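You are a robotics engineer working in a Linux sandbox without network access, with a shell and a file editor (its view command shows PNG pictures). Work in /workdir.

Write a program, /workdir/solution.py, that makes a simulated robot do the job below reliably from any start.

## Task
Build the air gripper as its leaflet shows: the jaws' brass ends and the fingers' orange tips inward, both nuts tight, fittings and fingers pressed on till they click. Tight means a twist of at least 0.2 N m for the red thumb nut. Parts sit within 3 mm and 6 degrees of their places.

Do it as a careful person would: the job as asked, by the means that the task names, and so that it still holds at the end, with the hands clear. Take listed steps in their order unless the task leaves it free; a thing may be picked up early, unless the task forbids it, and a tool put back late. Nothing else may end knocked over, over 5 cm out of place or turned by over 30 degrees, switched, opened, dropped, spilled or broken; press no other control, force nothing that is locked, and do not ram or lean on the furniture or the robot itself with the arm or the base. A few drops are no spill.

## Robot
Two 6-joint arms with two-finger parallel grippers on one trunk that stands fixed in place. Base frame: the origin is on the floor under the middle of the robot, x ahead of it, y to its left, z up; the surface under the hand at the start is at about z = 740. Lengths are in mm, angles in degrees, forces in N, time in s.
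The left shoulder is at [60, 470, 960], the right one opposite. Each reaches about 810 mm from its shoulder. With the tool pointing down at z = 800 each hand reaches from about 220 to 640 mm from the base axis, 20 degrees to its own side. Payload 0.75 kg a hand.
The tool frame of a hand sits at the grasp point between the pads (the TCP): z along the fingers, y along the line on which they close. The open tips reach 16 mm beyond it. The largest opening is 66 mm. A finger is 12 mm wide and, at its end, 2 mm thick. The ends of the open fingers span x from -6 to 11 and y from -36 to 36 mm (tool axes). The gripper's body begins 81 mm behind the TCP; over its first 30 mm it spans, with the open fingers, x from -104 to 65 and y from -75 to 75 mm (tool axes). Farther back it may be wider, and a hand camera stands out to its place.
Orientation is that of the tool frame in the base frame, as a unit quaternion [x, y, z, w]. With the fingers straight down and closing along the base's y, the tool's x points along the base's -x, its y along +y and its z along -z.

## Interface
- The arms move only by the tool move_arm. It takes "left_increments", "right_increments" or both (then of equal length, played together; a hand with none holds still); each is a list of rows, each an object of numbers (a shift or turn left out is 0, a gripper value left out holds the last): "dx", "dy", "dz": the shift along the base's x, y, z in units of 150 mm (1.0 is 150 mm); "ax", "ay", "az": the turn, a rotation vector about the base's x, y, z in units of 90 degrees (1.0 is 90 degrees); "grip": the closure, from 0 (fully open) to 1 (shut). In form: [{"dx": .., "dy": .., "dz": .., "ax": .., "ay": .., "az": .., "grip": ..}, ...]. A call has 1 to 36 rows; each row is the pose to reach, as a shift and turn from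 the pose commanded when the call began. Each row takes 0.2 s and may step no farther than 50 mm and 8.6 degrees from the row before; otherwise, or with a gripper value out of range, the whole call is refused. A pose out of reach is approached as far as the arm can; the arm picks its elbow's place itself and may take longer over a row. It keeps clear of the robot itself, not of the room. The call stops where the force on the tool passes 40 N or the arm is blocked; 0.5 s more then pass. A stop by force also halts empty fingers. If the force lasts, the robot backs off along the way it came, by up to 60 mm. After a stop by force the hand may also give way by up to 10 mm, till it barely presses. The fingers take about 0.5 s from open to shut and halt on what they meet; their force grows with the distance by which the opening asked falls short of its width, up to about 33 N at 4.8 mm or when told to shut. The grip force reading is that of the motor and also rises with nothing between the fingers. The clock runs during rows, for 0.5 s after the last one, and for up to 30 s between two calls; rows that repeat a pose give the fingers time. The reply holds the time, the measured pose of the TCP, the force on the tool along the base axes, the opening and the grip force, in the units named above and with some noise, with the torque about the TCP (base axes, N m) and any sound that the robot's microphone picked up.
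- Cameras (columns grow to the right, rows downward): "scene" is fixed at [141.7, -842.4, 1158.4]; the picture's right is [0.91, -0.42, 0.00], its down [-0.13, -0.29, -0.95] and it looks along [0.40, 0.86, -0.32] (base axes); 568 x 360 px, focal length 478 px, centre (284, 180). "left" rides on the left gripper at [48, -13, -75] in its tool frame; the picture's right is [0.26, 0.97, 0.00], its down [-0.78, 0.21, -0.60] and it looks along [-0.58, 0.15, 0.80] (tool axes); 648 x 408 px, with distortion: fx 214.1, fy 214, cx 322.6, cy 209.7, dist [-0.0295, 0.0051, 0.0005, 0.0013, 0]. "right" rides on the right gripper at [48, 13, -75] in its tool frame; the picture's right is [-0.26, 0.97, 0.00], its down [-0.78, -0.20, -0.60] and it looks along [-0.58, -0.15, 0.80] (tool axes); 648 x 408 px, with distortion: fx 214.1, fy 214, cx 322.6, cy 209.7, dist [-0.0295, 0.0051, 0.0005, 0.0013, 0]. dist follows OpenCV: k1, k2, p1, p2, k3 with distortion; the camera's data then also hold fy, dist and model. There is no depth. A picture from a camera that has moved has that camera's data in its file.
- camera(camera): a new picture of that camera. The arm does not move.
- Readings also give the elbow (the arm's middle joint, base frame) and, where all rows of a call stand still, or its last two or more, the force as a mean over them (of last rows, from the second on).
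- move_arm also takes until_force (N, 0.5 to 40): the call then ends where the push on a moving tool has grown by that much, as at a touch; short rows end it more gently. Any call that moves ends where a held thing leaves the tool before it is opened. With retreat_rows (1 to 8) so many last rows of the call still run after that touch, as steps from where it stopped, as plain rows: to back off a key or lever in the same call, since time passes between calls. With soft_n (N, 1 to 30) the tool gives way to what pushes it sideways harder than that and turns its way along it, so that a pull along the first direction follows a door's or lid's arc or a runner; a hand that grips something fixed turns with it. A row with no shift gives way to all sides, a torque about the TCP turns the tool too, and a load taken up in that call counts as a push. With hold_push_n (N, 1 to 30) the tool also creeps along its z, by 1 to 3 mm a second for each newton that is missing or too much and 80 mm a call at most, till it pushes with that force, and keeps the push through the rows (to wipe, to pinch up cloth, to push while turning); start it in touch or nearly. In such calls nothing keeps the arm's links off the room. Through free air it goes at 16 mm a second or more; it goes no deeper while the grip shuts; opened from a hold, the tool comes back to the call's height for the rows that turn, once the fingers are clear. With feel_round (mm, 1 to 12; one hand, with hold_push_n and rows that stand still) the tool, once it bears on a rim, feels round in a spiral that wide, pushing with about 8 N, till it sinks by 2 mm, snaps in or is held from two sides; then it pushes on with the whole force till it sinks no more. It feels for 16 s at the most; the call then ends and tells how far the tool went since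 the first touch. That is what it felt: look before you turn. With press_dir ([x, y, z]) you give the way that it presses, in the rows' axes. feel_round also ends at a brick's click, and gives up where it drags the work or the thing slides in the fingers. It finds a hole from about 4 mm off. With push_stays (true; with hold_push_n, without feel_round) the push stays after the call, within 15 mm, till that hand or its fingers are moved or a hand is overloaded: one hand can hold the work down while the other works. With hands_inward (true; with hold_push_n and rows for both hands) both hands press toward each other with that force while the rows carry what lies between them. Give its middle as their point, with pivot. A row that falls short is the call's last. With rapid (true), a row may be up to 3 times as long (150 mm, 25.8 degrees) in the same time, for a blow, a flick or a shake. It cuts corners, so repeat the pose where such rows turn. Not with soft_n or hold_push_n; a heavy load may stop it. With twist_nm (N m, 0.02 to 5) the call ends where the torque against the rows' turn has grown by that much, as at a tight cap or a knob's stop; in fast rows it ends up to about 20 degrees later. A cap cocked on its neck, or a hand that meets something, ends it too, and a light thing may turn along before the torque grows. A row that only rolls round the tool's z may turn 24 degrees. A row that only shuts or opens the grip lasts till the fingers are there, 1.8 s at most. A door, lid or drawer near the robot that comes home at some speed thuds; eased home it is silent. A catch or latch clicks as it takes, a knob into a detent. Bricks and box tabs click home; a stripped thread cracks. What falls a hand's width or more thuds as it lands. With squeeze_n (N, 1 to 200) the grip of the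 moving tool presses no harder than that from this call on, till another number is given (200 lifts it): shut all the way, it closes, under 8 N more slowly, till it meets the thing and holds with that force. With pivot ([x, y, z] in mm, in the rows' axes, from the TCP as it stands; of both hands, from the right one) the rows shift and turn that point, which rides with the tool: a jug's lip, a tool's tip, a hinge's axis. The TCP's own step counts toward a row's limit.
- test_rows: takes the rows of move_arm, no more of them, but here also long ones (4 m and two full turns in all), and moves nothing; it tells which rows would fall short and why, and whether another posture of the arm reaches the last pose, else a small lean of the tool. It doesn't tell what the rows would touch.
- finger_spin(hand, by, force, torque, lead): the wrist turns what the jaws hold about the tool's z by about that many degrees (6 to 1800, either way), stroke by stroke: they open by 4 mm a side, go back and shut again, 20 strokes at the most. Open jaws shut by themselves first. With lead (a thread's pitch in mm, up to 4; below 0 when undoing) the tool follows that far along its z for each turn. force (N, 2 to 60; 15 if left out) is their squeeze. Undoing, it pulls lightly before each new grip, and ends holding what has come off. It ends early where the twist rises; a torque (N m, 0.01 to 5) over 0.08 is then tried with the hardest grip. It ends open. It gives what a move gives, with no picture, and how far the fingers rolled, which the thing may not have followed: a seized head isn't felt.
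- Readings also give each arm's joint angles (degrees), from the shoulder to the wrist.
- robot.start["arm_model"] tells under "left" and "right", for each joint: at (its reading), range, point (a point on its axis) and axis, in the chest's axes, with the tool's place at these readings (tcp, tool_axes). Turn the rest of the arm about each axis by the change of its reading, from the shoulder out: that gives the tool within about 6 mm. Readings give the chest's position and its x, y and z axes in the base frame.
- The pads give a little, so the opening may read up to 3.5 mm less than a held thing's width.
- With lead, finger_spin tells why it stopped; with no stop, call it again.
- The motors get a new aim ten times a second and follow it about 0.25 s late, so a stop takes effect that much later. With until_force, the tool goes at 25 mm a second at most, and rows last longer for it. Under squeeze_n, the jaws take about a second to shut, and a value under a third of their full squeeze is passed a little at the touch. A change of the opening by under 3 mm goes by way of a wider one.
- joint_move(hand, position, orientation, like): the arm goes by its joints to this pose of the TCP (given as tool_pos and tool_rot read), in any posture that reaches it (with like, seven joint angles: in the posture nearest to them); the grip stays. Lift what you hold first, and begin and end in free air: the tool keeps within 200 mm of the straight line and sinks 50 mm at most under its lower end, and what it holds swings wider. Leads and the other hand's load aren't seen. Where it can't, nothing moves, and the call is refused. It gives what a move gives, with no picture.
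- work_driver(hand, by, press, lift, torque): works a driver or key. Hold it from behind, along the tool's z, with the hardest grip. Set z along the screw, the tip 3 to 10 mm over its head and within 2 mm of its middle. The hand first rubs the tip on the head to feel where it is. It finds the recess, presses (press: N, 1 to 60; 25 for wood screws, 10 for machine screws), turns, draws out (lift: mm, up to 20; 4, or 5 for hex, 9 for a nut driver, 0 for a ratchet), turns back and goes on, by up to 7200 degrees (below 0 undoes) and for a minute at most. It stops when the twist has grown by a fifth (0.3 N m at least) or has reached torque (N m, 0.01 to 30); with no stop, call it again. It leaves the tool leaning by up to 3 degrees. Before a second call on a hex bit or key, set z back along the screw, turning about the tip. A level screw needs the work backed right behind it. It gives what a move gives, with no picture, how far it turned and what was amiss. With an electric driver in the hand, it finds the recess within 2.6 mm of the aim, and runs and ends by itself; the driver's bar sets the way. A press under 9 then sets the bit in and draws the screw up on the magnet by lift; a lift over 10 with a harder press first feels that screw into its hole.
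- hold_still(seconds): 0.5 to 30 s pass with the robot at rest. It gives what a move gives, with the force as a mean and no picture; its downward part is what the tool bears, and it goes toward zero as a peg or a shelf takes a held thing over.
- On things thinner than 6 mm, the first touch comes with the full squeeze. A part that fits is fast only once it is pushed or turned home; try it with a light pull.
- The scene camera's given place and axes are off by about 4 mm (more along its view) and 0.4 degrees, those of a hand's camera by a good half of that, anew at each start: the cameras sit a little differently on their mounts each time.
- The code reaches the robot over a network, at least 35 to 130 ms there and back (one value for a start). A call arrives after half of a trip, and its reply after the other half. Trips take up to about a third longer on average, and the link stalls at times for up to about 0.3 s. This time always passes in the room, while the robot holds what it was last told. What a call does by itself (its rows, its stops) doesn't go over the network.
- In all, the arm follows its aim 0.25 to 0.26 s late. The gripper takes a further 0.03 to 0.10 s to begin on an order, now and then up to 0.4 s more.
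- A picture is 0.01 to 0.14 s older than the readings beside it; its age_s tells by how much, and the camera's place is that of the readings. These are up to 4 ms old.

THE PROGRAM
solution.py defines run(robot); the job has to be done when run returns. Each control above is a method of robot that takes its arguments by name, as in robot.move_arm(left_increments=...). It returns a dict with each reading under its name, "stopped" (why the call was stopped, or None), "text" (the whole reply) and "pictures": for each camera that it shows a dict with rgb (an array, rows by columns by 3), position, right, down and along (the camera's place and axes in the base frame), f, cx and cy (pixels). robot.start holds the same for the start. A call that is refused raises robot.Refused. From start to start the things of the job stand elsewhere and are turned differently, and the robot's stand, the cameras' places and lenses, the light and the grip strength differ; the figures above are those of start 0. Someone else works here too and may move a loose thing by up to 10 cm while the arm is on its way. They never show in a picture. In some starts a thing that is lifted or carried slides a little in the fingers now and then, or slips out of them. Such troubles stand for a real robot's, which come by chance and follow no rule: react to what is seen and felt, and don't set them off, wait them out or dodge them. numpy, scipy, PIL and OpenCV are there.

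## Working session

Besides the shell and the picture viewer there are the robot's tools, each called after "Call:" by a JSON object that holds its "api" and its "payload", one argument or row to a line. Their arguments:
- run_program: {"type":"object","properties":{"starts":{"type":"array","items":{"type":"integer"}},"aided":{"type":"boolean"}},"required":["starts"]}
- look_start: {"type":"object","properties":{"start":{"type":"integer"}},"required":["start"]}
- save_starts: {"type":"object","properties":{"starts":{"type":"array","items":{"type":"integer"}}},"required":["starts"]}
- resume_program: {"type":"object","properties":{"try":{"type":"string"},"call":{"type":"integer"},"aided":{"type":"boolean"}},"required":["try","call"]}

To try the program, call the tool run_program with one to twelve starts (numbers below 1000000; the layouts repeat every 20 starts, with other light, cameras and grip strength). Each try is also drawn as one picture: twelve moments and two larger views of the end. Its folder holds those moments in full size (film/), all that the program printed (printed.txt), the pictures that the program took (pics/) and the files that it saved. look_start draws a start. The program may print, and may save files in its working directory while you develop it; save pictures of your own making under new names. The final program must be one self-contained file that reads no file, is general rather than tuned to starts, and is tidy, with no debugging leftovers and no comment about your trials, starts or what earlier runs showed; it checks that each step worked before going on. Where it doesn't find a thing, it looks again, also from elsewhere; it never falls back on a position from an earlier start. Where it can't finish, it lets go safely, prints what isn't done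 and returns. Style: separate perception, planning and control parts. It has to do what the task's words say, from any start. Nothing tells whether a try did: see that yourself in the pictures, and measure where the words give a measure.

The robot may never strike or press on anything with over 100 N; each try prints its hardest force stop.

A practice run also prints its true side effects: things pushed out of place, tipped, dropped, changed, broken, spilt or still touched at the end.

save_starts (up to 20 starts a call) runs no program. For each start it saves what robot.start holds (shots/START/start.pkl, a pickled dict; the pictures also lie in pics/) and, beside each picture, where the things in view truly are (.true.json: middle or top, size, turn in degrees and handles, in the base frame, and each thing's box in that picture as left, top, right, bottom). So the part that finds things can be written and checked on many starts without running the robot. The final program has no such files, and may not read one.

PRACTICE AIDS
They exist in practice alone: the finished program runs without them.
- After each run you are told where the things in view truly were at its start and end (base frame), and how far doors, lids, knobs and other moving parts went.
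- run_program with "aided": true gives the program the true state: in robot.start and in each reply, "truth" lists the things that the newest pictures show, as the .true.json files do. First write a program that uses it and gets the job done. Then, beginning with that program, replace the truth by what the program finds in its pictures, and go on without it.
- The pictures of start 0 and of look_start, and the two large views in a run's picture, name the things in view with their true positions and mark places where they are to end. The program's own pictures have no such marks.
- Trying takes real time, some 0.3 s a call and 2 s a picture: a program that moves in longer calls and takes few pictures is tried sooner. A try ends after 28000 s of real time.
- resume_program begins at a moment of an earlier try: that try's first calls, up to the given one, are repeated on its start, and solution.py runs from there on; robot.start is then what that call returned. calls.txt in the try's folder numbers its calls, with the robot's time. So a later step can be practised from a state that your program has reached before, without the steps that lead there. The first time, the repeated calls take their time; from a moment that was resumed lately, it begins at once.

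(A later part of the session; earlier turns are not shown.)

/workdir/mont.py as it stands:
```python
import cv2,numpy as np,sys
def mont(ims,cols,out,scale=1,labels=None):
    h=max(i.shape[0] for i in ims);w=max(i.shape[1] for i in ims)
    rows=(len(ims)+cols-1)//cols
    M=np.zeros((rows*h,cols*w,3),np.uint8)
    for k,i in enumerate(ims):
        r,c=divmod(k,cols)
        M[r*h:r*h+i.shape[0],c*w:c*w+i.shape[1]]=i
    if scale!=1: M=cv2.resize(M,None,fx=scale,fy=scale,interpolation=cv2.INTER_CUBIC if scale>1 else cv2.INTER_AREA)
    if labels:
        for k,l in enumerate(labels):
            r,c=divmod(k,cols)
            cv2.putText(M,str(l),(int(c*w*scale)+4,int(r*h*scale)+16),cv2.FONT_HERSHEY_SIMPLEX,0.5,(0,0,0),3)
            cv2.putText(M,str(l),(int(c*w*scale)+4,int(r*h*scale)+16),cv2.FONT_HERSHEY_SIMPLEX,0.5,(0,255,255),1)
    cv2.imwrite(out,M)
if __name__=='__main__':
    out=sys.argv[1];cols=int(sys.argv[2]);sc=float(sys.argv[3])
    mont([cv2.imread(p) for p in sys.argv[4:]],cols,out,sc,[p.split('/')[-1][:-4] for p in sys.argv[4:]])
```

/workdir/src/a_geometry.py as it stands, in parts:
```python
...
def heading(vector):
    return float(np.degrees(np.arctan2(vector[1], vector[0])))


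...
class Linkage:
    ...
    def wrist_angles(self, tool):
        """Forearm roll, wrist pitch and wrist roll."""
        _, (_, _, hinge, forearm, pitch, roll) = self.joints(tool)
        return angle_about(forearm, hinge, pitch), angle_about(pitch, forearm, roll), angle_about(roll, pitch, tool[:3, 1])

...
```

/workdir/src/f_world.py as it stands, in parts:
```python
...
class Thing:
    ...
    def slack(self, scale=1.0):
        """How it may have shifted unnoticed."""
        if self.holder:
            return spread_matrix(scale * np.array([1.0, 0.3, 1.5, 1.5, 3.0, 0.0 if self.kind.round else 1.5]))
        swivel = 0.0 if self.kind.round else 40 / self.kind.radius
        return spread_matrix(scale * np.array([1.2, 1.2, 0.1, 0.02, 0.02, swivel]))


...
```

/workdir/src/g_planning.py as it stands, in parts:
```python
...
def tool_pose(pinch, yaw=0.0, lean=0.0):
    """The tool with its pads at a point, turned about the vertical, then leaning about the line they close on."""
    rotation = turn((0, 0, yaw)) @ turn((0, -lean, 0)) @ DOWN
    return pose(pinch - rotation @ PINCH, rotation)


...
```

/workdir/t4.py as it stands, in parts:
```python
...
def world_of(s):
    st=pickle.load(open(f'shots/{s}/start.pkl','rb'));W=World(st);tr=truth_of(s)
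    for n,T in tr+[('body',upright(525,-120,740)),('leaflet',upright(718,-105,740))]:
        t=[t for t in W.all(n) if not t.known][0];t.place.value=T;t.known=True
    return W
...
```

```bash
cd /workdir; awk '/PLAN nut/{p=1} /PLAN finger/{p=0} p' runs/011_start4/notes.txt | grep -E "turned|yaw|stroke|in, off" | cut -c1-150; ls runs/011_start2 runs/011_start2/film | head -50; cat vw.py; grep -n "nut" src/c_models.py
```

```text
[108 209s] PLAN nut right lean 0 yaw -127 seat 0
[121 233s] in, off [-3.1  1.  -8.1 -0.   0.7  0.2] [ 6.3  3.6 12.7]
[122 233s] stroke -152 152
[123 239s] turned True z 7.1 twist 0.05 [-11.3  -7.1   8. ] 24.1 left [ 0.2  0.4 -4.9  3.  -2.6 -0.4]
[124 239s]    yaw [(-46.0, [525.0, -174.0, 839.0]), (128.0, [439.0, -13.0, 769.0])]
[128 260s] turned True z 2.6 twist 0.05 [-6.9 -4.6  3.9] 23.8 left [-0.7 -0.9 -2.2  3.  -2.7 -0.6]
[129 260s]    yaw [(13.0, [525.0, -174.0, 838.0]), (128.0, [439.0, -13.0, 769.0])]
[133 280s] turned True z 1.7 twist 0.06 [-14.1  -9.4   1.2] 24.1 left [-1.1 -1.6 -2.5  3.  -2.6 -0.6]
[134 280s]    yaw [(73.0, [525.0, -174.0, 837.0]), (128.0, [439.0, -13.0, 769.0])]
[138 301s] turned True z 1.2 twist 0.08 [-14.1  -9.3   2.1] 24.2 left [-0.8 -1.2 -2.9  2.8 -2.6 -0.4]
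[139 301s]    yaw [(133.0, [525.0, -174.0, 836.0]), (128.0, [439.0, -13.0, 769.0])]
[143 322s] turned True z -0.6 twist 0.03 [-13.8  -9.9   3.5] 24.2 left [-1.1 -1.6 -2.2  3.  -2.5 -0.4]
[144 322s]    yaw [(-167.0, [525.0, -174.0, 835.0]), (128.0, [439.0, -13.0, 769.0])]
[148 342s] turned True z -2.2 twist 0.04 [-13.9  -8.7   1. ] 22.4 left [-1.1 -1.6 -1.5  2.8 -2.6 -0.6]
[149 342s]    yaw [(-107.0, [525.0, -174.0, 834.0]), (128.0, [439.0, -13.0, 769.0])]
[153 363s] turned True z -1.1 twist 0.05 [-7.2 -4.2  2.8] 22.1 left [-1.8 -2.5 -3.7  2.8 -2.2 -0.8]
[154 363s]    yaw [(-45.0, [525.0, -174.0, 833.0]), (128.0, [439.0, -13.0, 769.0])]
[158 383s] turned False z -0.9 twist -0.2 [6.9 5.1 3.6] 21.5 left [  3.1  -2.8  -4.2   2.3  -2.  -64.9]
[159 383s]    yaw [(82.0, [525.0, -174.0, 832.0]), (128.0, [439.0, -13.0, 769.0])]
[162 387s] PLAN nut right lean 16 yaw -127 seat 17
[174 409s] in, off [-0.4 -0.  -7.5 -0.3  0.5  0.1] [ 3.6  3.  12. ]
[175 409s] stroke -48 64
[176 413s] turned True z 7.0 twist 0.1 [-13.5 -13.9   3.4] 24.4 left [-0.4 -1.  -5.1  2.   1.  -0.2]
[177 413s]    yaw [(82.0, [525.0, -174.0, 832.0]), (56.0, [525.0, -66.0, 840.0])]
[179 422s] turned True z 1.8 twist 0.12 [ -9.2 -10.6   0.4] 24.3 left [ 0.3 -0.9 -0.8  2.1  0.6 -0.3]
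[180 422s]    yaw [(82.0, [525.0, -174.0, 832.0]), (-62.0, [525.0, -66.0, 839.0])]
[182 432s] turned True z 2.1 twist 0.07 [-13.9 -13.4   1.7] 24.4 left [ 0.6 -0.9 -1.7  2.3  0.7 -0.5]
[183 432s]    yaw [(82.0, [525.0, -174.0, 832.0]), (178.0, [525.0, -66.0, 839.0])]
[185 442s] turned True z 0.9 twist 0.12 [-12.9 -13.5   1.6] 24.0 left [ 0.7 -0.8 -1.1  2.3  0.5 -0.5]
[186 442s]    yaw [(82.0, [525.0, -174.0, 832.0]), (58.0, [525.0, -66.0, 838.0])]
[188 452s] turned True z 1.1 twist 0.09 [-11.2 -12.7   0.7] 22.4 left [-0.5 -0.5 -1.4  2.1  0.7 -0.1]
[189 452s]    yaw [(82.0, [525.0, -174.0, 832.0]), (-60.0, [525.0, -66.0, 838.0])]
[191 462s] turned True z 0.6 twist 0.09 [-10.  -12.6   1.1] 21.4 left [ 0.4 -0.3 -1.1  2.2  0.9 -0.2]
[192 462s]    yaw [(82.0, [525.0, -174.0, 832.0]), (-178.0, [525.0, -66.0, 838.0])]
[194 471s] turned True z -0.0 twist 0.08 [ -8.4 -10.6   0.4] 20.3 left [-0.9  0.1 -0.5  1.9  0.7 -0.6]
[195 471s]    yaw [(82.0, [525.0, -174.0, 832.0]), (66.0, [525.0, -66.0, 837.0])]
[197 482s] turned True z -0.5 twist 0.07 [-8.8 -9.5  1.3] 19.9 left [-0.1  0.1 -0.7  1.9  0.8 -0.5]
[198 482s]    yaw [(82.0, [525.0, -174.0, 832.0]), (-51.0, [525.0, -66.0, 837.0])]
[200 492s] turned True z 0.3 twist 0.08 [-10.2 -11.7   0.7] 19.0 left [-0.1  0.3 -1.4  2.2  0.8 -0.4]
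[201 492s]    yaw [(82.0, [525.0, -174.0, 832.0]), (-163.0, [525.0, -66.0, 836.0])]
[203 501s] turned True z 0.5 twist 0.11 [ -9.6 -11.2   1.5] 18.2 left [ 0.7  0.2 -2.   1.8  0.9 -0.6]
[204 501s]    yaw [(82.0, [525.0, -174.0, 832.0]), (86.0, [525.0, -66.0, 836.0])]
[206 512s] turned True z -3.5 twist 0.05 [-12.5 -13.4   2.1] 17.7 left [ 1.4 -0.1 -1.4  2.2  0.8 -0.3]
[207 512s]    yaw [(82.0, [525.0, -174.0, 832.0]), (-30.0, [525.0, -66.0, 836.0])]
[209 521s] turned False z -6.0 twist -0.12 [7.9 8.2 3.6] 17.2 left [  2.    1.5  -2.7   1.6   0.4 -28.4]
[210 521s]    yaw [(82.0, [525.0, -174.0, 832.0]), (-122.0, [525.0, -66.0, 835.0])]
runs/011_start2:
calls.txt
ckpt_0016.pkl
ckpt_0029.pkl
ckpt_0047.pkl
ckpt_0063.pkl
ckpt_0075.pkl
ckpt_0092.pkl
ckpt_0105.pkl
ckpt_0122.pkl
ckpt_0139.pkl
ckpt_0177.pkl
ckpt_0221.pkl
ckpt_0241.pkl
film
film.png
log.pkl
notes.txt
pics
printed.txt
solution.py
views.pkl

runs/011_start2/film:
00_0s.png
01_38s.png
02_66s.png
03_90s.png
04_120s.png
05_155s.png
06_188s.png
07_239s.png
08_300s.png
09_380s.png
10_478s.png
11_575s.png
"""vw.py run scale half-box calls... : overlay of the believed world on the pictures"""
from dev import *
run,scale,box=sys.argv[1],float(sys.argv[2]),int(sys.argv[3]);calls=list(map(int,sys.argv[4:]));ims=[];lab=[]
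for v in load_views(run):
    if v['call'] in calls or -v['call'] in calls:
        W,view=restored(run,v);back=inverse(view.hand.camera().pose)
        items=[(t.kind.shape,back@t.pose) for t in W.known()] if v['call'] in calls else []
        ims.append(draw(view.picture,items,scale,box or None,masked=False,focus=apply(inverse(view.hand.mount.value),(0,0,35))));lab.append(v['call'])
mont(ims,max(1,min(len(ims),int(1500//ims[0].shape[1]))),'v/a.png',labels=lab)
110:def nut_shape():
159:    Kind("nut", nut_shape(), [("red", (0, 0, 22), (24, 24))], turns=None),
165:PAIRS = ("fitting", "sensor", "jaw", "nut", "finger")
166:NESTS = {"fitting": [(-60, 0, 5), (0, 0, 5)], "nut": [(-60, -55, 16), (0, -55, 16)],
```

View /workdir/runs/011_start2/film.png

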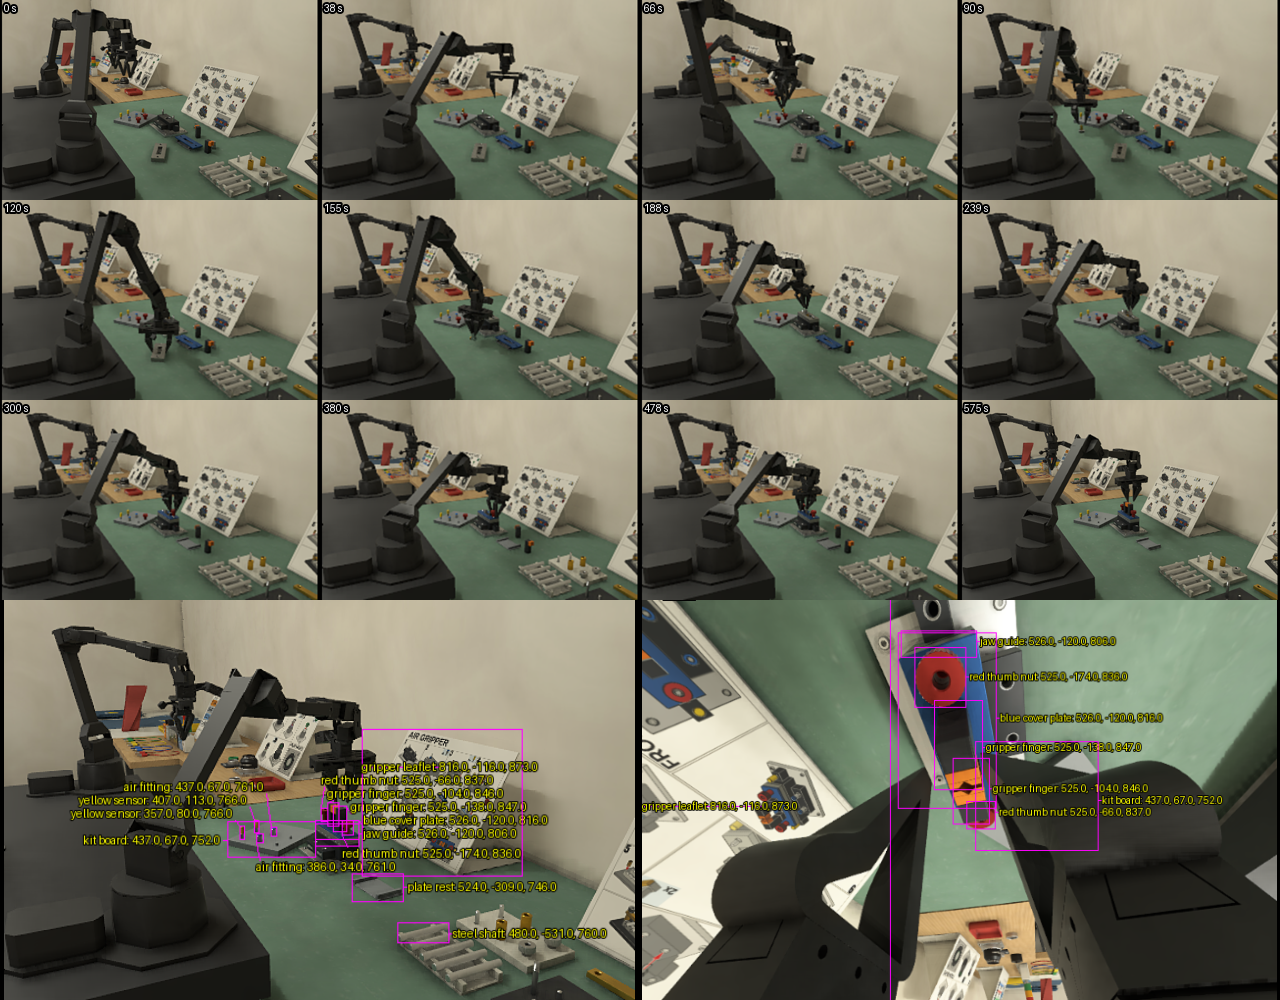

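```bash
cd /workdir; cat src/c_models.py | sed -n 1,167p; python3 vw.py 011_start4 2.2 80 -177 -183 -189 -195 -201 -210 -124 -149 -159
```

```text
# ======================================================================================
# Perception: the robot's fingers and the things of the job
# ======================================================================================

OPEN_WIDTH = 66.0
TIP_Z = 16.0
PAD_X = 2.7
FINGER_BLADE = np.array([(7.9, 0, 16), (-1.8, 0, 16), (7.9, 2, 16), (-1.8, 2, 16), (-20.6, 5.2, -35.8),
                         (-20.6, 25, -35.8), (19.4, 27, -40.8), (20.5, 5, -43.5), (-20, 6, -64)])
FINGER_KNUCKLE = np.array([(x, y, z) for x, z in ((20, -41), (26, -46), (28.5, -53), (29, -67), (-20, -64))
                           for y in (5, 29)])


def both_fingers(points, width):
    """Points of one finger, given from its pad outward, on both fingers in the tool's frame."""
    return [(np.asarray(points, float) + (0, width / 2, 0)) * (1, side, 1) for side in (1, -1)]


def finger_outline(width):
    """The edges of the fingertips that stand out against the table."""
    shape = Shape()
    corners = [(7.2, 0, 16), (-1.8, 0, 16), (-20.6, 5.2, -35.8), (7.9, 2, 16), (19.4, 27, -40.8), (5, 6, -15)]
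    for side, (front, back, heel, crest, knee, inside) in zip((1, -1), both_fingers(corners, width)):
        inward = np.array([0.0, -side, 0.0])
        for start, end, first, last, normal in ((front, back, 0.1, 0.9, inward), (back, heel, 0.04, 1.0, inward),
                                                (crest, knee, 0.03, 0.6, unit((1, 0, 0.2)))):
            shape.add_edge(start + first * (end - start), start + last * (end - start),
                           (normal, inside, "black"), (-normal, inside, "black"))
    return shape


def turned_piece(shape, radius, z0, z1, side, top=None, top_radius=None, at=(0, 0), **options):
    """Adds a round solid, conical if it has another radius at its top."""
    lower, upper = circle(radius, *at), circle(top_radius or radius, *at)
    return shape.solid(at_height(lower, z0), at_height(upper, z1), side, top, **options)


# Places on the body. Its frame lies on the table under the bore, with y along the row of studs.
PORTS = [(-43.0, side * 25.0, 42.0) for side in (-1, 1)]
SENSOR_HOLES = [(0.0, side * 82.0, 46.0) for side in (-1, 1)]
STUD_Y, STUD_TOP = 54.0, 88.0
BLOCK_TOP = 58.0
GUIDE_HEIGHT, COVER_HEIGHT = 16.0, 5.0
BOARD_TOP, REST_TOP = 16.0, 12.0


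def body_shape():
    shape = Shape().prism(rectangle(-59.7, 59.7, -84.7, 84.7), 0, 10, "steel", "bright", edges=("upper",))
    shape.prism(rectangle(-23.85, 23.85, -65.85, 65.85), 22, BLOCK_TOP, "black", "dim")
    shape.prism(rectangle(-55.7, -23.85, -43.85, 43.85), 22, 42, "black", "dim")
    shape.mark(circle(14.9), BLOCK_TOP, "bright", "dim")
    for side, port, hole in zip((-1, 1), PORTS, SENSOR_HOLES):
        shape.prism(rectangle(-10.85, 10.85, *sorted((side * 65.85, side * 91.8))), 22, 46, "black", "dim")
        for x, y, z in (port, hole):
            shape.mark(circle(5.85, x, y), z, "bright", "dim")
        stud = (0, side * STUD_Y)
        turned_piece(shape, 3.9, BLOCK_TOP, STUD_TOP - 2, "steel", at=stud, edges=("side",))
        turned_piece(shape, 3.9, STUD_TOP - 2, STUD_TOP, "steel", "bright", 3.0, at=stud, edges=("upper",))
    return shape


def slotted_plate(height, slot, side, top, slot_inside):
    """The guide or the cover: the frame around the slot hides things, the slot doesn't."""
    shape = Shape().prism(rectangle(-23.9, 23.9, -65.9, 65.9), 0, height, side, top)
    shape.solids.clear()
    (x, y), far = slot, 65.9
    for bar in ((-23.9, -x, -far, far), (x, 23.9, -far, far), (-x, x, y, far), (-x, x, -far, -y)):
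        shape.prism(rectangle(*bar), 0, height, side, edges=())
    shape.mark(rectangle(-x, x, -y, y), height, slot_inside, top)
    for end in (-1, 1):
        shape.mark(circle(4.8, 0, end * STUD_Y), height, "any", top)
    return shape


def board_shape():
    return Shape().prism(rectangle(-89.9, 89.9, -79.9, 79.9), 0, BOARD_TOP, "steel", "grey", edges=("upper",))


def leaflet_shape():
    """The lower part of the leaning card. Its frame lies under the front edge, with x toward its back."""
    lower, upper = rectangle(0, 3, -210, 210), rectangle(140, 143, -210, 210)
    shape = Shape().solid(at_height(lower, 0), at_height(upper, 200), "bright", edges=())
    left, right, rise = np.array([0, 210.0, 0]), np.array([0, -210.0, 0]), np.array([70.0, 0, 100])
    face = (unit((-1, 0, 0.7)), rise, "bright")
    shape.add_edge(left, right, face, (UP, -rise * (1, 0, 0), "mat"))
    for corner in (left, right):
        shape.add_edge(corner, corner + rise, face, (-face[0], rise, "bright"))
    return shape


def jaw_shape():
    """Its frame lies under the post, with y toward the brass end."""
    shape = Shape().prism(rectangle(-7.95, 7.95, -10, 10), 0, 10.9, "steel", "bright")
    shape.prism(rectangle(-7.9, 7.9, 10, 16), 0, 10.9, "gold")
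    return shape.prism(rectangle(-5.85, 5.85, -5.85, 5.85), 10.9, 30.8, "steel", "bright", edges=("side", "upper"))


def finger_shape():
    """Its frame lies under the socket, with y toward the orange tip."""
    shape = Shape().prism(rectangle(-9.15, 9.15, -9.25, 9.25), 0, 51.7, "black")
    shape.prism(rectangle(-9.2, 9.2, 9.25, 15.5), 36.3, 51.8, "orange", edges=())
    outline = rectangle(-9.2, 9.2, 9.25, 20.5)
    tip = Shape().prism(outline, 36.3, 51.8, "orange")
    tip.rows = [row for row in tip.rows if row[1] < 20.4 or abs(row[0]) > 5]
    return shape.include(tip, np.eye(4))


def nut_shape():
    shape = turned_piece(Shape(), 7.1, 0, 16.5, "red")
    return turned_piece(shape, 12.6, 16.5, 26.8, "red").mark(circle(4.3), 26.8, "any", "red")


def piston_shape():
    shape = turned_piece(Shape(), 12.9, 0, 2.5, "steel", edges=())
    turned_piece(shape, 13.0, 2.5, 6.5, "black", edges=("side", "lower"))
    turned_piece(shape, 12.8, 6.5, 9.0, "bright")
    turned_piece(shape, 5.9, 9.0, 29.5, "gold", edges=("side", "lower"))
    return turned_piece(shape, 5.9, 29.5, 35, "gold", top_radius=3.3, edges=("side", "upper"))


def sensor_shape():
    shape = turned_piece(Shape(), 4.45, 0, 24.5, "steel", edges=("side", "lower"))
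    return turned_piece(shape, 6.45, 24.5, 43.7, "gold")


def fitting_shape():
    shape = turned_piece(Shape(), 4.45, 0, 11, "steel", edges=("side", "lower"))
    turned_piece(shape, 7.0, 11, 28.8, "steel", edges=("side",))
    return turned_piece(shape, 6.95, 28.8, 31.9, "blue").mark(circle(2.9), 31.9, "any", "blue")


class Kind:
    """A sort of thing.

    keys are patches by which it is noticed: stuff, place on the thing and size. turns are the turns
    about its own z that leave it as it was; a round thing has all of them.
    """

    def __init__(self, name, shape, keys, turns=(0,), fixed=False, level=0.0):
        self.name, self.shape, self.keys, self.fixed, self.level = name, shape, keys, fixed, level
        self.round = turns is None
        self.turns = tuple(range(-180, 180, 15)) if self.round else turns
        self.corners = shape.corners()
        low, high = self.corners.min(0), self.corners.max(0)
        self.middle, self.radius, self.height = (low + high) / 2, np.linalg.norm(high - low) / 2, high[2]


KINDS = {kind.name: kind for kind in (
    Kind("body", body_shape(), [("black", (0, 0, BLOCK_TOP), (48, 132))], fixed=True),
    Kind("board", board_shape(), [("grey", (0, 0, BOARD_TOP), (180, 160))]),
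    Kind("leaflet", leaflet_shape(), []),
    Kind("guide", slotted_plate(GUIDE_HEIGHT, (8.66, 34.6), "steel", "grey", "steel"),
         [("grey", (0, 0, GUIDE_HEIGHT), (48, 132))], turns=(0, 180)),
    Kind("cover", slotted_plate(COVER_HEIGHT, (7.7, 32.1), "blue", "blue", "any"),
         [("blue", (0, 0, COVER_HEIGHT), (48, 132))], turns=(0, 180), level=REST_TOP),
    Kind("finger", finger_shape(), [("orange", (0, 15, 46), (14, 14))]),
    Kind("nut", nut_shape(), [("red", (0, 0, 22), (24, 24))], turns=None),
    Kind("sensor", sensor_shape(), [("gold", (0, 0, 36), (14, 14))], turns=None),
    Kind("fitting", fitting_shape(), [("blue", (0, 0, 31), (12, 12))], turns=None),
    Kind("piston", piston_shape(), [("gold", (0, 0, 24), (14, 14))], turns=None),
    Kind("jaw", jaw_shape(), [("gold", (0, 13, 7), (10, 10)), ("grey", (0, 0, 28), (12, 12))]),
)}
PAIRS = ("fitting", "sensor", "jaw", "nut", "finger")
NESTS = {"fitting": [(-60, 0, 5), (0, 0, 5)], "nut": [(-60, -55, 16), (0, -55, 16)],
         "sensor": [(-60, 55, 4), (0, 55, 4)], "piston": [(60, 0, 16)]}
```

View /workdir/v/a.png

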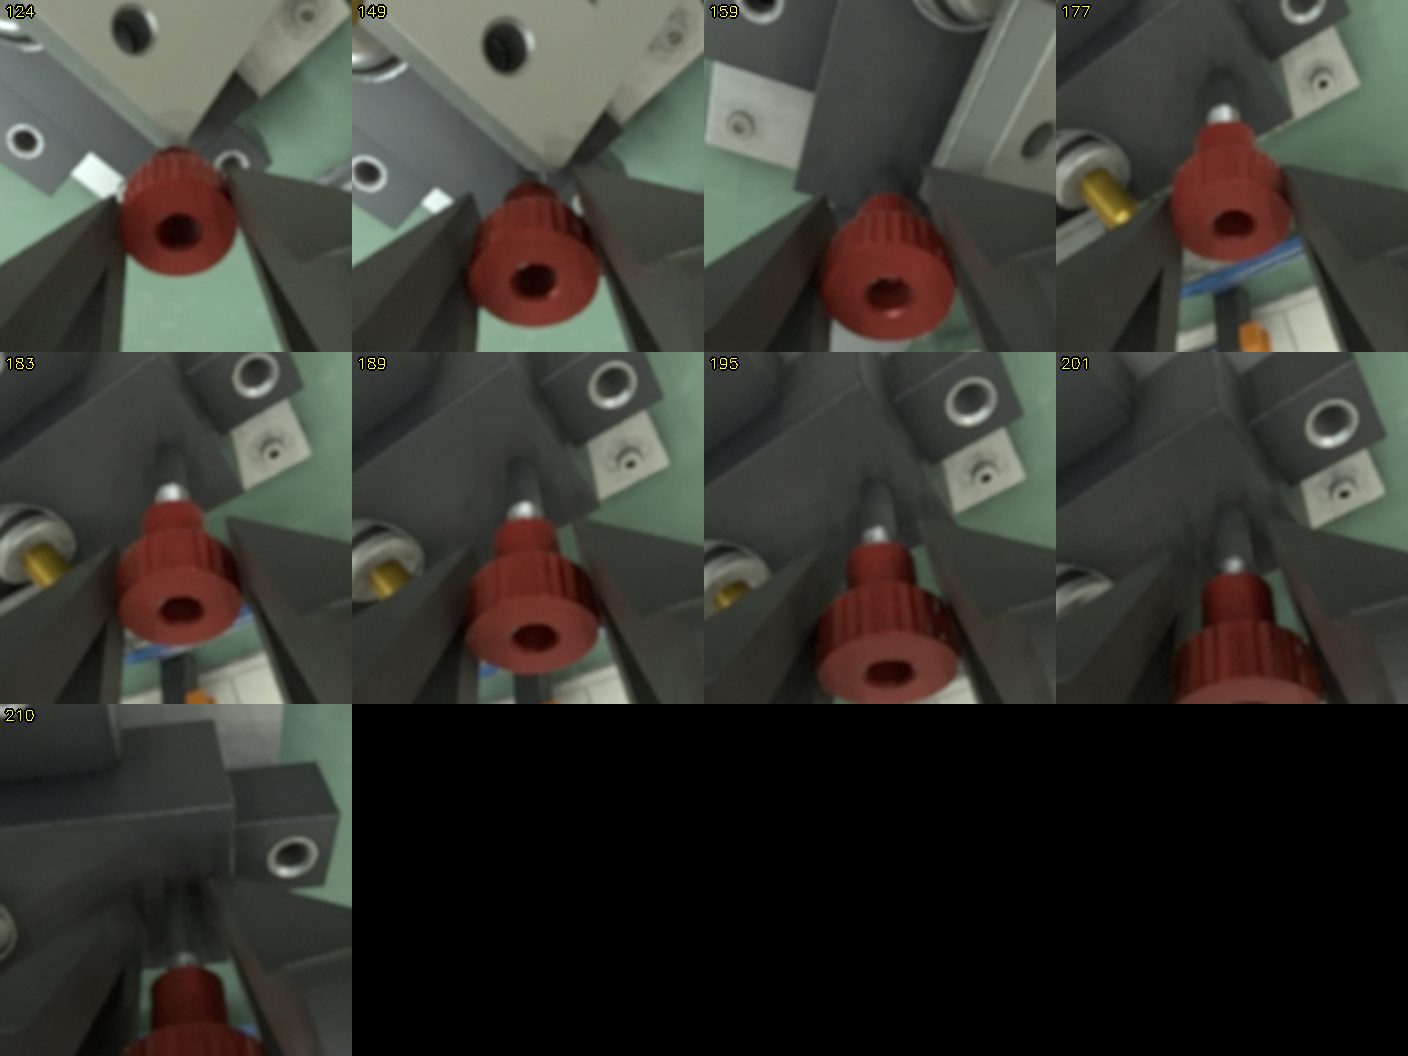

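```bash
cd /workdir; cat src/a_geometry.py | sed -n 60,159p; cat dev.py | head -60; cat t4.py
```

```text
def gap(goal, frame):
    """The step that nudges frame onto goal."""
    return np.r_[goal[:3, 3] - frame[:3, 3], turn_vector(goal[:3, :3] @ frame[:3, :3].T)]


def raised(frame, height):
    return pose(frame[:3, 3] + height * UP, frame[:3, :3])


def heading(vector):
    return float(np.degrees(np.arctan2(vector[1], vector[0])))


def yaw_of(frame):
    return heading(frame[:3, 0])


def tilt_of(frame):
    return float(np.degrees(np.arccos(np.clip(frame[2, 2], -1, 1))))


def wrap(angle, period=360.0):
    return (angle + period / 2) % period - period / 2


def cross_matrix(v):
    """Matrices that form the cross product with each of the vectors."""
    x, y, z = np.moveaxis(np.asarray(v, float), -1, 0)
    o = np.zeros_like(x)
    return np.stack([np.stack(row, -1) for row in ((o, -z, y), (z, o, -x), (-y, x, o))], -2)


def carry_over(lever):
    """How a step about one origin shows as a step about another, at the lever from it."""
    matrix = np.eye(6)
    matrix[:3, 3:] = -np.radians(cross_matrix(lever))
    return matrix


def both_turned(rotation):
    return np.kron(np.eye(2), rotation)


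def about(point, vector):
    """The motion that turns things about a point."""
    rotation = turn(vector)
    return pose(point - rotation @ point, rotation)


def angle_about(axis, start, end):
    return float(np.degrees(np.arctan2(np.cross(start, end) @ axis, start @ end - (start @ axis) * (end @ axis))))


class Linkage:
    """The six joints of an arm in its elbow-up posture, worked out from the pose of the tool."""

    def __init__(self, start, side):
        model = start["arm_model"][side]
        chest = pose(start["chest position"], np.transpose(start["chest axes"]))
        _, self.shoulder, _, elbow, _, wrist, _ = apply(chest, model["point"])
        self.upper_arm = np.linalg.norm(elbow - self.shoulder)
        self.forearm = np.linalg.norm(wrist - elbow)
        self.hand = np.linalg.norm(apply(chest, model["tcp"]) - wrist)

    def wrist(self, tool):
        return tool[:3, 3] - self.hand * tool[:3, 2]

    def slack(self, tool):
        """How much farther the arm could stretch."""
        return self.upper_arm + self.forearm - np.linalg.norm(self.wrist(tool) - self.shoulder)

    def joints(self, tool):
        """A point on each joint's axis and the axes, from the shoulder out."""
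        wrist = self.wrist(tool)
        line = unit(wrist - self.shoulder)
        span = self.upper_arm + self.forearm - max(self.slack(tool), 1.0)
        hinge = unit(np.cross(UP, line))
        along = (span ** 2 + self.upper_arm ** 2 - self.forearm ** 2) / (2 * span)
        elbow = self.shoulder + along * line + np.sqrt(max(self.upper_arm ** 2 - along ** 2, 0)) * np.cross(line, hinge)
        forearm = unit(wrist - elbow)
        points = np.array([self.shoulder, self.shoulder, elbow, wrist, wrist, wrist])
        return points, np.array([UP, hinge, hinge, forearm, unit(np.cross(forearm, tool[:3, 2])), tool[:3, 2]])

    def wrist_angles(self, tool):
        """Forearm roll, wrist pitch and wrist roll."""
        _, (_, _, hinge, forearm, pitch, roll) = self.joints(tool)
        return angle_about(forearm, hinge, pitch), angle_about(pitch, forearm, roll), angle_about(roll, pitch, tool[:3, 1])

    def slopes(self, tool):
        """The tool's step for one degree of each joint, as columns."""
        points, axes = self.joints(tool)
        return np.c_[np.radians(np.cross(axes, tool[:3, 3] - points)), axes].T

    def bent(self, tool, angles):
        """The tool's pose after each joint has turned on by its angle."""
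        for point, axis, angle in reversed(list(zip(*self.joints(tool), angles))):
            tool = about(point, axis * angle) @ tool
        return tool
import pickle,glob,sys,os,json,time,itertools
import numpy as np,cv2
from mont import mont
np.set_printoptions(precision=2,suppress=True,linewidth=170)
for _f in sorted(glob.glob('/workdir/src/*.py')):
    exec(compile(open(_f).read(),_f,'exec'),globals())
def draw(pic,items,scale=2,box=None,masked=True,focus=None):
    """items: (shape, pose in camera frame)"""
    im=np.clip(255*(np.clip(pic.rgb,0,None)/255.)**0.8,0,255).astype(np.uint8)[:,:,::-1].copy()
    if masked: im[pic.free==0]=(im[pic.free==0]*0.7+np.array([40,0,0])).astype(np.uint8)
    E=[Edges(pic,s,T,[o for j,o in enumerate(items) if j!=i],most=3000) for i,(s,T) in enumerate(items)]
    if box is None: box=(0,0,*pic.size)
    if isinstance(box,(int,float)):
        c=pic.project(focus) if focus is not None else pic.size/2
        c=np.clip(c,box,pic.size-box).astype(int); box=(c[0]-box,c[1]-box,c[0]+box,c[1]+box)
    x0,y0,x1,y1=[int(b) for b in box]
    im=cv2.resize(im[y0:y1,x0:x1],None,fx=scale,fy=scale,interpolation=cv2.INTER_CUBIC)
    for e in E:
        if not len(e): continue
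        off,sc=pic.edge_peaks(e,1.5); m=(sc*np.exp(-.5*(off/.6)**2)).max(0)
        for p,q in zip(e.pixel,m):
            cv2.circle(im,(int((p[0]-x0+.5)*scale*16-8),int((p[1]-y0+.5)*scale*16-8)),12,(0,255,0) if q>.3 else (255,0,255),-1,cv2.LINE_AA,4)
    return im
def show(world,view,scale=1,box=None,focus=None):
    back=inverse(view.hand.camera().pose)
    f=apply(back@focus.pose,focus.kind.middle) if focus is not None else None
    return draw(view.picture,[(t.kind.shape,back@t.pose) for t in world.known()],scale,box,focus=f)
NAMES={'gripper piston':'piston','jaw guide':'guide','blue cover plate':'cover','sliding jaw':'jaw','yellow sensor':'sensor','gripper finger':'finger','air fitting':'fitting','red thumb nut':'nut','kit board':'board'}
def truth_poses(things):
    out=[]
    for t in things:
        n=NAMES.get(t['name'])
        if n:
            T=upright(*t['centre'][:2],t['foot_top_z'][0],t['yaw']+90)
            out.append((n,T@pose((0,-{'jaw':3,'finger':5.7}.get(n,0),0))))
    return out
def truth_of(s):
    th={}
    for f in glob.glob(f'/workdir/shots/{s%20}/pics/*.true.json'):
        for t in json.load(open(f))['things']: th[(t['name'],tuple(t['centre']))]=t
    return truth_poses(th.values())
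def versus(thing,truth):
    c=[T for n,T in truth if n==thing.kind.name]
    if not c: return np.r_[thing.pose[:3,3],yaw_of(thing.pose)]
    T=min(c,key=lambda T:np.linalg.norm(T[:3,3]-thing.pose[:3,3]))
    return np.r_[thing.pose[:3,3]-T[:3,3],0 if thing.kind.round else wrap(yaw_of(thing.pose)-yaw_of(T),360/len(thing.kind.turns))]
def load_log(d):
    out=[];f=open(f'/workdir/runs/{d}/log.pkl','rb')
    try:
        while True: out.append(pickle.load(f))
    except (EOFError,pickle.UnpicklingError): return out
exec(open('/workdir/devtail.py').read())
np.set_printoptions(precision=1,suppress=True,linewidth=170)
def load_views(d):
    out=[];f=open(f'/workdir/runs/{d}/views.pkl','rb')
    try:
        while True: out.append(pickle.load(f))
    except (EOFError,pickle.UnpicklingError): return out
def start_of(d): return pickle.load(open(f'/workdir/runs/{d}/log.pkl','rb'))[2]
def restored(d,v):
from dev import *
def world_of(s):
    st=pickle.load(open(f'shots/{s}/start.pkl','rb'));W=World(st);tr=truth_of(s)
    for n,T in tr+[('body',upright(525,-120,740)),('leaflet',upright(718,-105,740))]:
        t=[t for t in W.all(n) if not t.known][0];t.place.value=T;t.known=True
    return W
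def lean_of(p): return f"{p.side[0]}{p.lean}/{p.cost:.0f}"
if __name__=='__main__':
  for s in map(int,sys.argv[1:]):
    W=world_of(s);P=Planner(W);out=[];t0=time.time()
    for seat in seats_in_order(W.one('body')):
        c=[t for t in W.all(seat.name) if t.known and not t.seat]
        if not c: out.append(seat.name+' unknown');seat.part=W.one('body');continue
        t=c[0];txt=seat.name[:3]+':'
        for k in range(3):
            p=P.next_move(t,seat);t.staged=True
            if not p: txt+='FAIL';t.place.value=seat.pose;break
            txt+=lean_of(p)+('' if p.seat else '>');t.place.value=p.end
            if p.seat: break
        t.seat=seat;seat.part=t;out.append(txt)
    print(s,' '.join(out),round(time.time()-t0))
```

```bash
cd /workdir; cat > t10.py <<'E'
from t4 import *
for s in range(0,20,3):
    W=world_of(s);L=W.hands['right'].linkage
    print(s,L.shoulder,round(L.upper_arm+L.forearm),round(L.hand), end=' | ')
    for y in (-174,-66):
        yaw=heading(np.array([525,y,0])-L.shoulder)
        print(y,[round(L.slack(tool_pose((525,y,846),yaw+180*0,lean))) for lean in (-12,-8,-4,0,4,8,12)], end=' ')
    print(L.wrist_angles(tool_pose((525,-66,846),yaw,0)))
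E
python3 t10.py; grep -h WORLD runs/011*/notes.txt | cut -c1-60
```

```text
0 [  60.  -469.9  960.1] 606 200 | -174 [1, 15, 29, 43, 58, 73, 88] -66 [-63, -49, -35, -21, -6, 9, 24] (-3.300956961608537e-16, 95.95720285222073, -3.1805546814635168e-15)
3 [  60.  -470.1  960.1] 606 200 | -174 [0, 14, 29, 43, 58, 73, 87] -66 [-64, -50, -35, -21, -6, 9, 24] (6.611245883406915e-16, 95.96565403840347, 1.2722218725854067e-14)
6 [  60.1 -470.   960. ] 606 200 | -174 [1, 15, 29, 43, 58, 73, 88] -66 [-64, -49, -35, -21, -6, 9, 24] (0.0, 95.97140987953806, 0.0)
9 [  60.  -470.1  959.7] 606 200 | -174 [0, 14, 29, 43, 58, 73, 87] -66 [-64, -50, -35, -21, -6, 9, 24] (6.640254467131876e-16, 95.99192555130927, 6.3611093629270335e-15)
12 [  60.1 -470.2  960. ] 606 200 | -174 [0, 14, 29, 43, 58, 73, 88] -66 [-64, -50, -35, -21, -6, 9, 24] (0.0, 95.9655786895894, -3.1805546814635168e-15)
15 [  60.2 -470.   960. ] 606 200 | -174 [1, 15, 29, 43, 58, 73, 88] -66 [-63, -49, -35, -21, -6, 9, 24] (-9.917019404875754e-16, 95.96574495088882, -9.54166404439055e-15)
18 [  60.1 -470.2  960. ] 606 200 | -174 [1, 14, 29, 43, 58, 73, 88] -66 [-64, -50, -35, -21, -6, 9, 24] (-1.98318128091093e-15, 95.96507297765584, -1.90833280887811e-14)
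[8 20s] WORLD body [ 526 -120  740] 0 0.61; board [481 100 7
[16 53s] WORLD body [ 526 -116  740] 1 0.63; board [446  80 
[12 36s] WORLD body [ 525 -121  740] 0 0.55; board [405  29 
```

```bash
cd /workdir; cat src/d_vision.py; sed -n 1,58p src/a_geometry.py
```

```text
# ======================================================================================
# Perception: pictures and fitting
# ======================================================================================

MAT_COLOUR = np.array([100.0, 130.0, 105.0])


def soft(value, threshold, width):
    """A soft step from 0 to 1 where the value passes the threshold."""
    return np.clip(0.5 + (value - threshold) / (2 * width), 0, 1)


def sample(image, pixels, interpolation=cv2.INTER_LINEAR):
    flat = np.ascontiguousarray(pixels, np.float32).reshape(-1, pixels.shape[-2], 2)
    values = cv2.remap(image, flat, None, interpolation, borderMode=cv2.BORDER_REPLICATE)
    return values.reshape(pixels.shape[:-1] + image.shape[2:])


def told_pose(shot):
    return pose(shot["position"], Rotation.from_matrix(np.c_[shot["right"], shot["down"], shot["along"]]).as_matrix())


class Picture:
    """A picture with its lens, its colours balanced on the green mat and sorted into stuffs."""

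    def __init__(self, shot):
        self.focal = np.array([shot["f"], shot.get("fy", shot["f"])], float)
        self.centre = np.array([shot["cx"], shot["cy"]], float) - 0.5
        self.distortion = np.array(shot.get("dist", np.zeros(5)), float)
        self.rgb = self.balanced(np.asarray(shot["rgb"], np.float32))
        self.size = np.array(self.rgb.shape[1::-1])
        self.free = np.ones(self.rgb.shape[:2], np.uint8)
        self.stuffs = self.sorted_colours()
        self.slopes = {}

    @staticmethod
    def balanced(rgb):
        logs = np.log(cv2.blur(rgb, (5, 5))[::3, ::3].reshape(-1, 3) + 4)
        colour = np.c_[logs[:, 0] - logs[:, 1], logs[:, 2] - logs[:, 1]]
        green = (colour.sum(1) < -0.24) & (np.abs(colour[:, 0] - colour[:, 1]) < 0.55) & (logs[:, 1] > 3.9)
        if green.sum() < 100:
            return rgb
        green &= np.abs(colour - np.median(colour[green], 0)).max(1) < 0.1
        return rgb * (MAT_COLOUR / (np.exp(np.median(logs[green], 0)) - 4)).astype(np.float32)

    def sorted_colours(self):
        logs = np.log(cv2.GaussianBlur(self.rgb, (0, 0), 0.6) + 6)
        redness, warmth = logs[..., 0] - logs[..., 1], logs[..., 0] - logs[..., 2]
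        light = logs.mean(2) - np.log(MAT_COLOUR + 6).mean()
        plain = soft(-np.abs(warmth), -0.5, 0.15) * soft(-redness, -0.35, 0.1)
        maps = {
            "any": np.ones_like(light),
            "mat": plain * soft(-redness, 0.13, 0.05),
            "grey": plain * soft(redness, -0.13, 0.05) * soft(light, -0.75, 0.2),
            "black": plain * soft(-light, 0.3, 0.2) * np.maximum(soft(redness, -0.17, 0.05), soft(-light, 0.9, 0.2)),
            "steel": plain,
            "bright": plain * soft(redness, -0.15, 0.06) * soft(light, -0.45, 0.25),
            "blue": soft(-warmth, 0.5, 0.15),
            "red": soft(redness, 0.6, 0.15) * soft(redness - 0.62 * warmth, 0.0, 0.1),
            "orange": soft(warmth, 0.8, 0.2) * soft(redness - 0.22 * warmth, 0, 0.08) * soft(0.6 * warmth - redness, 0, 0.1),
            "gold": soft(warmth, 0.55, 0.2) * soft(0.29 * warmth - redness, 0, 0.08),
            "dim": soft(-light, 0.1, 0.4),
        }
        return np.stack([maps[name] for name in STUFFS]).astype(np.float32)

    def stuff(self, name):
        return self.stuffs[STUFFS.index(name)] * self.free

    def project(self, points):
        """Pixels of points in the camera's frame."""
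        flat = points[..., :2] / np.maximum(points[..., 2:], 1.0)
        k1, k2, p1, p2, _ = self.distortion
        x, y = flat[..., 0], flat[..., 1]
        r2 = np.minimum(x * x + y * y, 5.0)
        grow = 1 + k1 * r2 + k2 * r2 * r2
        bent = np.stack([x * grow + 2 * p1 * x * y + p2 * (r2 + 2 * x * x),
                         y * grow + p1 * (r2 + 2 * y * y) + 2 * p2 * x * y], -1)
        return bent * self.focal + self.centre

    def pixel_slopes(self, points):
        """How the pixels move with the points, (n, 2, 3)."""
        base = self.project(points)
        return np.stack([(self.project(points + 0.01 * axis) - base) / 0.01 for axis in np.eye(3)], -1)

    def rays(self, pixels):
        lens = np.array([[self.focal[0], 0, self.centre[0]], [0, self.focal[1], self.centre[1]], [0, 0, 1]])
        flat = cv2.undistortPoints(np.asarray(pixels, float).reshape(-1, 1, 2), lens, self.distortion)[:, 0]
        return np.c_[flat, np.ones(len(flat))]

    def on_level(self, camera, pixels, z):
        """Where the rays of the pixels meet the level z."""
        rays = self.rays(pixels) @ camera[:3, :3].T
        return camera[:3, 3] + rays * ((z - camera[2, 3]) / np.minimum(rays[:, 2], -1e-3))[:, None]

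    def cover(self, hulls, margin):
        """Marks the convex hulls of point sets in the camera's frame as not to be looked at."""
        for points in hulls:
            hull = cv2.convexHull(np.round(self.project(points)).astype(np.int32))
            cv2.fillConvexPoly(self.free, hull, 0)
            cv2.polylines(self.free, [hull], True, 0, 2 * margin)

    def is_free(self, pixels):
        inside = ((pixels > 3) & (pixels < self.size - 4)).all(-1)
        spots = np.clip(np.round(pixels).astype(int), 0, self.size - 1)
        return inside & (self.free[spots[..., 1], spots[..., 0]] > 0)

    def likeness(self, stuffs, pixels):
        """How well the pixels (m, n, 2) look like the n stuffs; a negative stuff means any other."""
        spots = np.clip(np.round(pixels).astype(int), 0, self.size - 1)
        value = self.stuffs[np.abs(stuffs), spots[..., 1], spots[..., 0]]
        telling = ~np.isin(-stuffs, (STUFFS.index("steel"), STUFFS.index("dim")))
        return np.where(stuffs >= 0, 0.1 + 0.9 * value, 1 - 0.7 * value * telling)

    def sides_agree(self, edges, pixels, offsets):
        inner, outer = (np.max([self.likeness(stuffs, pixels + sign * offset * edges.normal) for offset in offsets], 0)
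                        for sign, stuffs in ((-1, edges.inner), (1, edges.outer)))
        return inner * outer

    def edge_strength(self, edges, pixels, blur):
        """Coarse evidence, from 0 to 1, for the edges at the pixels (m, n, 2)."""
        if blur not in self.slopes:
            smooth = cv2.GaussianBlur(self.rgb, (0, 0), blur)
            scale = blur / (smooth.mean(2, keepdims=True) + 30)
            dy, dx = (np.gradient(smooth, axis=axis) * scale for axis in (0, 1))
            self.slopes[blur] = np.dstack([(dx * dx).sum(2), 2 * (dx * dy).sum(2), (dy * dy).sum(2)])
        nx, ny = edges.normal[..., 0], edges.normal[..., 1]
        slope = np.sqrt((sample(self.slopes[blur], pixels) * np.stack([nx * nx, nx * ny, ny * ny], -1)).sum(-1).clip(0))
        return slope / (slope + 0.12) * self.sides_agree(edges, pixels, [1.8 + 0.45 * blur])

    def edge_peaks(self, edges, reach):
        """Offsets along each edge's normal, within reach, at which there is an edge, and their scores."""
        steps = np.arange(-reach - 1.5, reach + 1.51, 0.5)
        lines = edges.pixel + steps[:, None, None] * edges.normal
        along = edges.normal[:, ::-1] * (1, -1)
        profile = sum(sample(self.rgb, lines + shift * along, cv2.INTER_CUBIC) for shift in (-0.8, 0, 0.8)) / 3
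        slope = np.linalg.norm(ndimage.gaussian_filter1d(profile, 1.1, axis=0, order=1), axis=-1) * 2
        before, here, after = slope[1:-3], slope[2:-2], slope[3:-1]
        peak = (here > before) & (here >= after)
        offsets = steps[2:-2, None] + np.where(peak, 0.25 * (before - after) / np.minimum(before + after - 2 * here, -1e-6), 0)
        contrast = here / (profile[2:-2].mean(-1) + 30)
        scores = contrast ** 2 / (contrast ** 2 + 0.07 ** 2) * (0.6 + 0.4 * contrast / (contrast + 0.3))
        return offsets, scores * peak * self.sides_agree(edges, lines[2:-2], (1.6, 2.8)) * self.is_free(lines[2:-2])


class Edges:
    """The edge samples of a shape that a picture should show, for a pose of the shape in the camera's frame."""

    def __init__(self, picture, shape, seen_at, screens=(), most=700):
        eye = inverse(seen_at)[:3, 3]
        index, inward, inner, outer = shape.facing(eye)
        table = shape.table[index]
        points = apply(seen_at, table[:, :3])
        keep = picture.is_free(picture.project(points)) & (points[:, 2] > 20)
        for other, other_at in screens:
            back = inverse(other_at)
            keep[keep] = ~other.hides(apply(back, points[keep]), back[:3, 3])
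        self.share = keep.sum() / max(len(keep), 1)
        keep = np.flatnonzero(keep)
        stride = len(keep) // most + 1
        keep = keep[::stride]
        self.local, self.inner, self.outer = table[keep, :3], inner[keep], outer[keep]
        points = points[keep]
        slopes = picture.pixel_slopes(points) @ seen_at[:3, :3]
        along = np.einsum("nij,nj->ni", slopes, table[keep, 3:6])
        normal = unit(along[:, ::-1] * (1, -1))
        into = (np.einsum("nij,nj->ni", slopes, inward[keep]) * normal).sum(1)
        self.normal = normal * np.where(into > 0, -1, 1)[:, None]
        self.pixel = picture.project(points)
        self.weight = np.minimum(np.linalg.norm(along, axis=1) * table[keep, 6] * stride / 3, 1)
        crease = (self.outer >= 0) & ((table[keep, 8:11] * table[keep, 15:18]).sum(1) < 0.9)
        self.weight *= np.where(crease, 0.5, 1.0)

    def __len__(self):
        return len(self.local)

    def motion(self, picture, seen_at):
        """How far each edge lies from its first place, along its normal, and how that grows with a step."""
        points = apply(seen_at, self.local)
        slope = np.einsum("ni,nij->nj", self.normal, picture.pixel_slopes(points))
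        lever = np.radians(np.cross(points - seen_at[:3, 3], slope))
        return ((picture.project(points) - self.pixel) * self.normal).sum(1), np.c_[slope, lever]


def search(picture, shape, seen_at, covariance, screens=(), most=2000):
    """The score and the pose, among those that the covariance allows, at which the edges are best met."""
    edges = Edges(picture, shape, seen_at, screens, most=220)
    if len(edges) < 6:
        return 0.0, seen_at
    root = np.linalg.cholesky(covariance + 1e-6 * np.eye(6))
    motion = edges.motion(picture, seen_at)[1] @ root
    values, vectors = np.linalg.eigh(motion.T @ motion / len(edges))
    pixels_per_sigma = np.sqrt(2 * values.clip(1e-9))
    apart = 1.5
    while np.prod(2 * (2.6 * pixels_per_sigma // apart) + 1) > most:
        apart *= 1.15
    counts = 2.6 * pixels_per_sigma // apart
    grid = np.array(list(itertools.product(*(np.arange(-n, n + 1) for n in counts)))) * apart / pixels_per_sigma
    grid = grid[(grid ** 2).sum(1) < 10]
    directions = root @ vectors
    steps = grid @ directions.T
    rotations = Rotation.from_rotvec(steps[:, 3:], degrees=True).as_matrix() @ seen_at[:3, :3]
    pixels = picture.project(edges.local @ rotations.transpose(0, 2, 1) + (seen_at[:3, 3] + steps[:, :3])[:, None])
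    blur = 1.1 * 1.5 ** round(np.log(apart / 1.5) / np.log(1.5))
    strength = np.where(picture.is_free(pixels), picture.edge_strength(edges, pixels, blur), 0.12)
    scores = strength @ edges.weight / (edges.weight.sum() + 2) * (1 - 0.012 * (grid ** 2).sum(1))
    best = nudged(seen_at, steps[scores.argmax()])
    if apart < 2:
        return scores.max(), best
    narrow = directions * np.minimum(0.45 * apart / pixels_per_sigma, 1)
    return search(picture, shape, best, narrow @ narrow.T, screens, most)


class Match:
    """A shape's pose in the camera's frame, refined from a start on the picture's edges under a prior.

    support is the share of the expected edges that were found, share is how much of the shape is in view.
    """

    def __init__(self, picture, shape, prior, covariance, start, screens=(), reaches=(3, 2, 1.5), noise=0.8):
        self.pose, self.support, self.expected, self.share = start, 0.0, 0.0, 0.0
        stiffness = np.linalg.inv(covariance + 1e-6 * np.eye(6))
        for reach in reaches:
            edges = Edges(picture, shape, self.pose, screens)
            if len(edges) < 6:
                self.support = 0.0
                return
            offsets, scores = picture.edge_peaks(edges, reach)
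            for width in (0.7 * reach, 0.5 * reach, 0.4 * reach):
                moved, rows = edges.motion(picture, self.pose)
                merits = scores * np.exp(-0.5 * ((offsets - moved) / width) ** 2)
                chosen = merits.argmax(0), np.arange(len(edges))
                weight = merits[chosen] * edges.weight
                self.information = (rows.T * weight) @ rows / noise ** 2
                pull = rows.T @ (weight * (offsets[chosen] - moved)) / noise ** 2
                step = np.linalg.solve(self.information + stiffness, pull + stiffness @ gap(prior, self.pose))
                self.pose = nudged(self.pose, step)
            self.pull = pull - self.information @ step
            self.expected, self.share = edges.weight.sum(), edges.share
            self.support = weight.sum() / (self.expected + 1)
        self.covariance = np.linalg.inv(self.information + stiffness)
        self.floor = self.model_error(picture, apply(self.pose, edges.local), weight + 1e-6)

    def model_error(self, picture, points, weight):
        """The covariance of what blur and the shape's own errors add, however many edges are seen."""
        middle = weight @ points / weight.sum()
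        radius = np.sqrt(weight @ ((points - middle) ** 2).sum(1) / weight.sum()) + 1
        distance = np.linalg.norm(middle)
        error = 0.1 + 0.15 * distance / picture.focal[0]
        floor = np.zeros((6, 6))
        floor[:3, :3] = error ** 2 * (np.eye(3) + np.outer(middle, middle) / radius ** 2)
        floor[3:, 3:] = (0.3 + np.degrees(1.5 * error / radius)) ** 2 * np.eye(3)
        carry = carry_over(self.pose[:3, 3] - middle)
        return carry @ floor @ carry.T
"""Builds the air gripper of the leaflet with two arms, guided by the hand cameras.

The file has four parts: geometry, perception, planning and control.
Lengths are in mm, angles in degrees unless they are called radians, poses are 4 x 4 matrices.
"""
import functools
import itertools

import cv2
import numpy as np
from scipy import ndimage
from scipy.spatial import ConvexHull, cKDTree
from scipy.spatial.transform import Rotation

# ======================================================================================
# Geometry
# ======================================================================================

UP = np.array([0.0, 0.0, 1.0])
TABLE_Z = 740.0


def unit(v):
    v = np.asarray(v, float)
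    return v / np.maximum(np.linalg.norm(v, axis=-1, keepdims=True), 1e-12)


def turn(vector):
    """Rotation matrix of a rotation vector in degrees."""
    return cv2.Rodrigues(np.radians(np.asarray(vector, float)))[0]


def turn_vector(matrix):
    return Rotation.from_matrix(matrix[:3, :3]).as_rotvec(degrees=True)


def pose(position=(0, 0, 0), rotation=None):
    result = np.eye(4)
    result[:3, 3] = position
    if rotation is not None:
        result[:3, :3] = rotation
    return result


def upright(x, y, z, yaw=0.0):
    return pose((x, y, z), turn((0, 0, yaw)))


def inverse(frame):
    return pose(-frame[:3, :3].T @ frame[:3, 3], frame[:3, :3].T)


def apply(frame, points):
    return np.asarray(points, float) @ frame[:3, :3].T + frame[:3, 3]


def nudged(frame, step):
    """The pose shifted by step[:3] and turned about its own origin by step[3:], in outer axes."""
```

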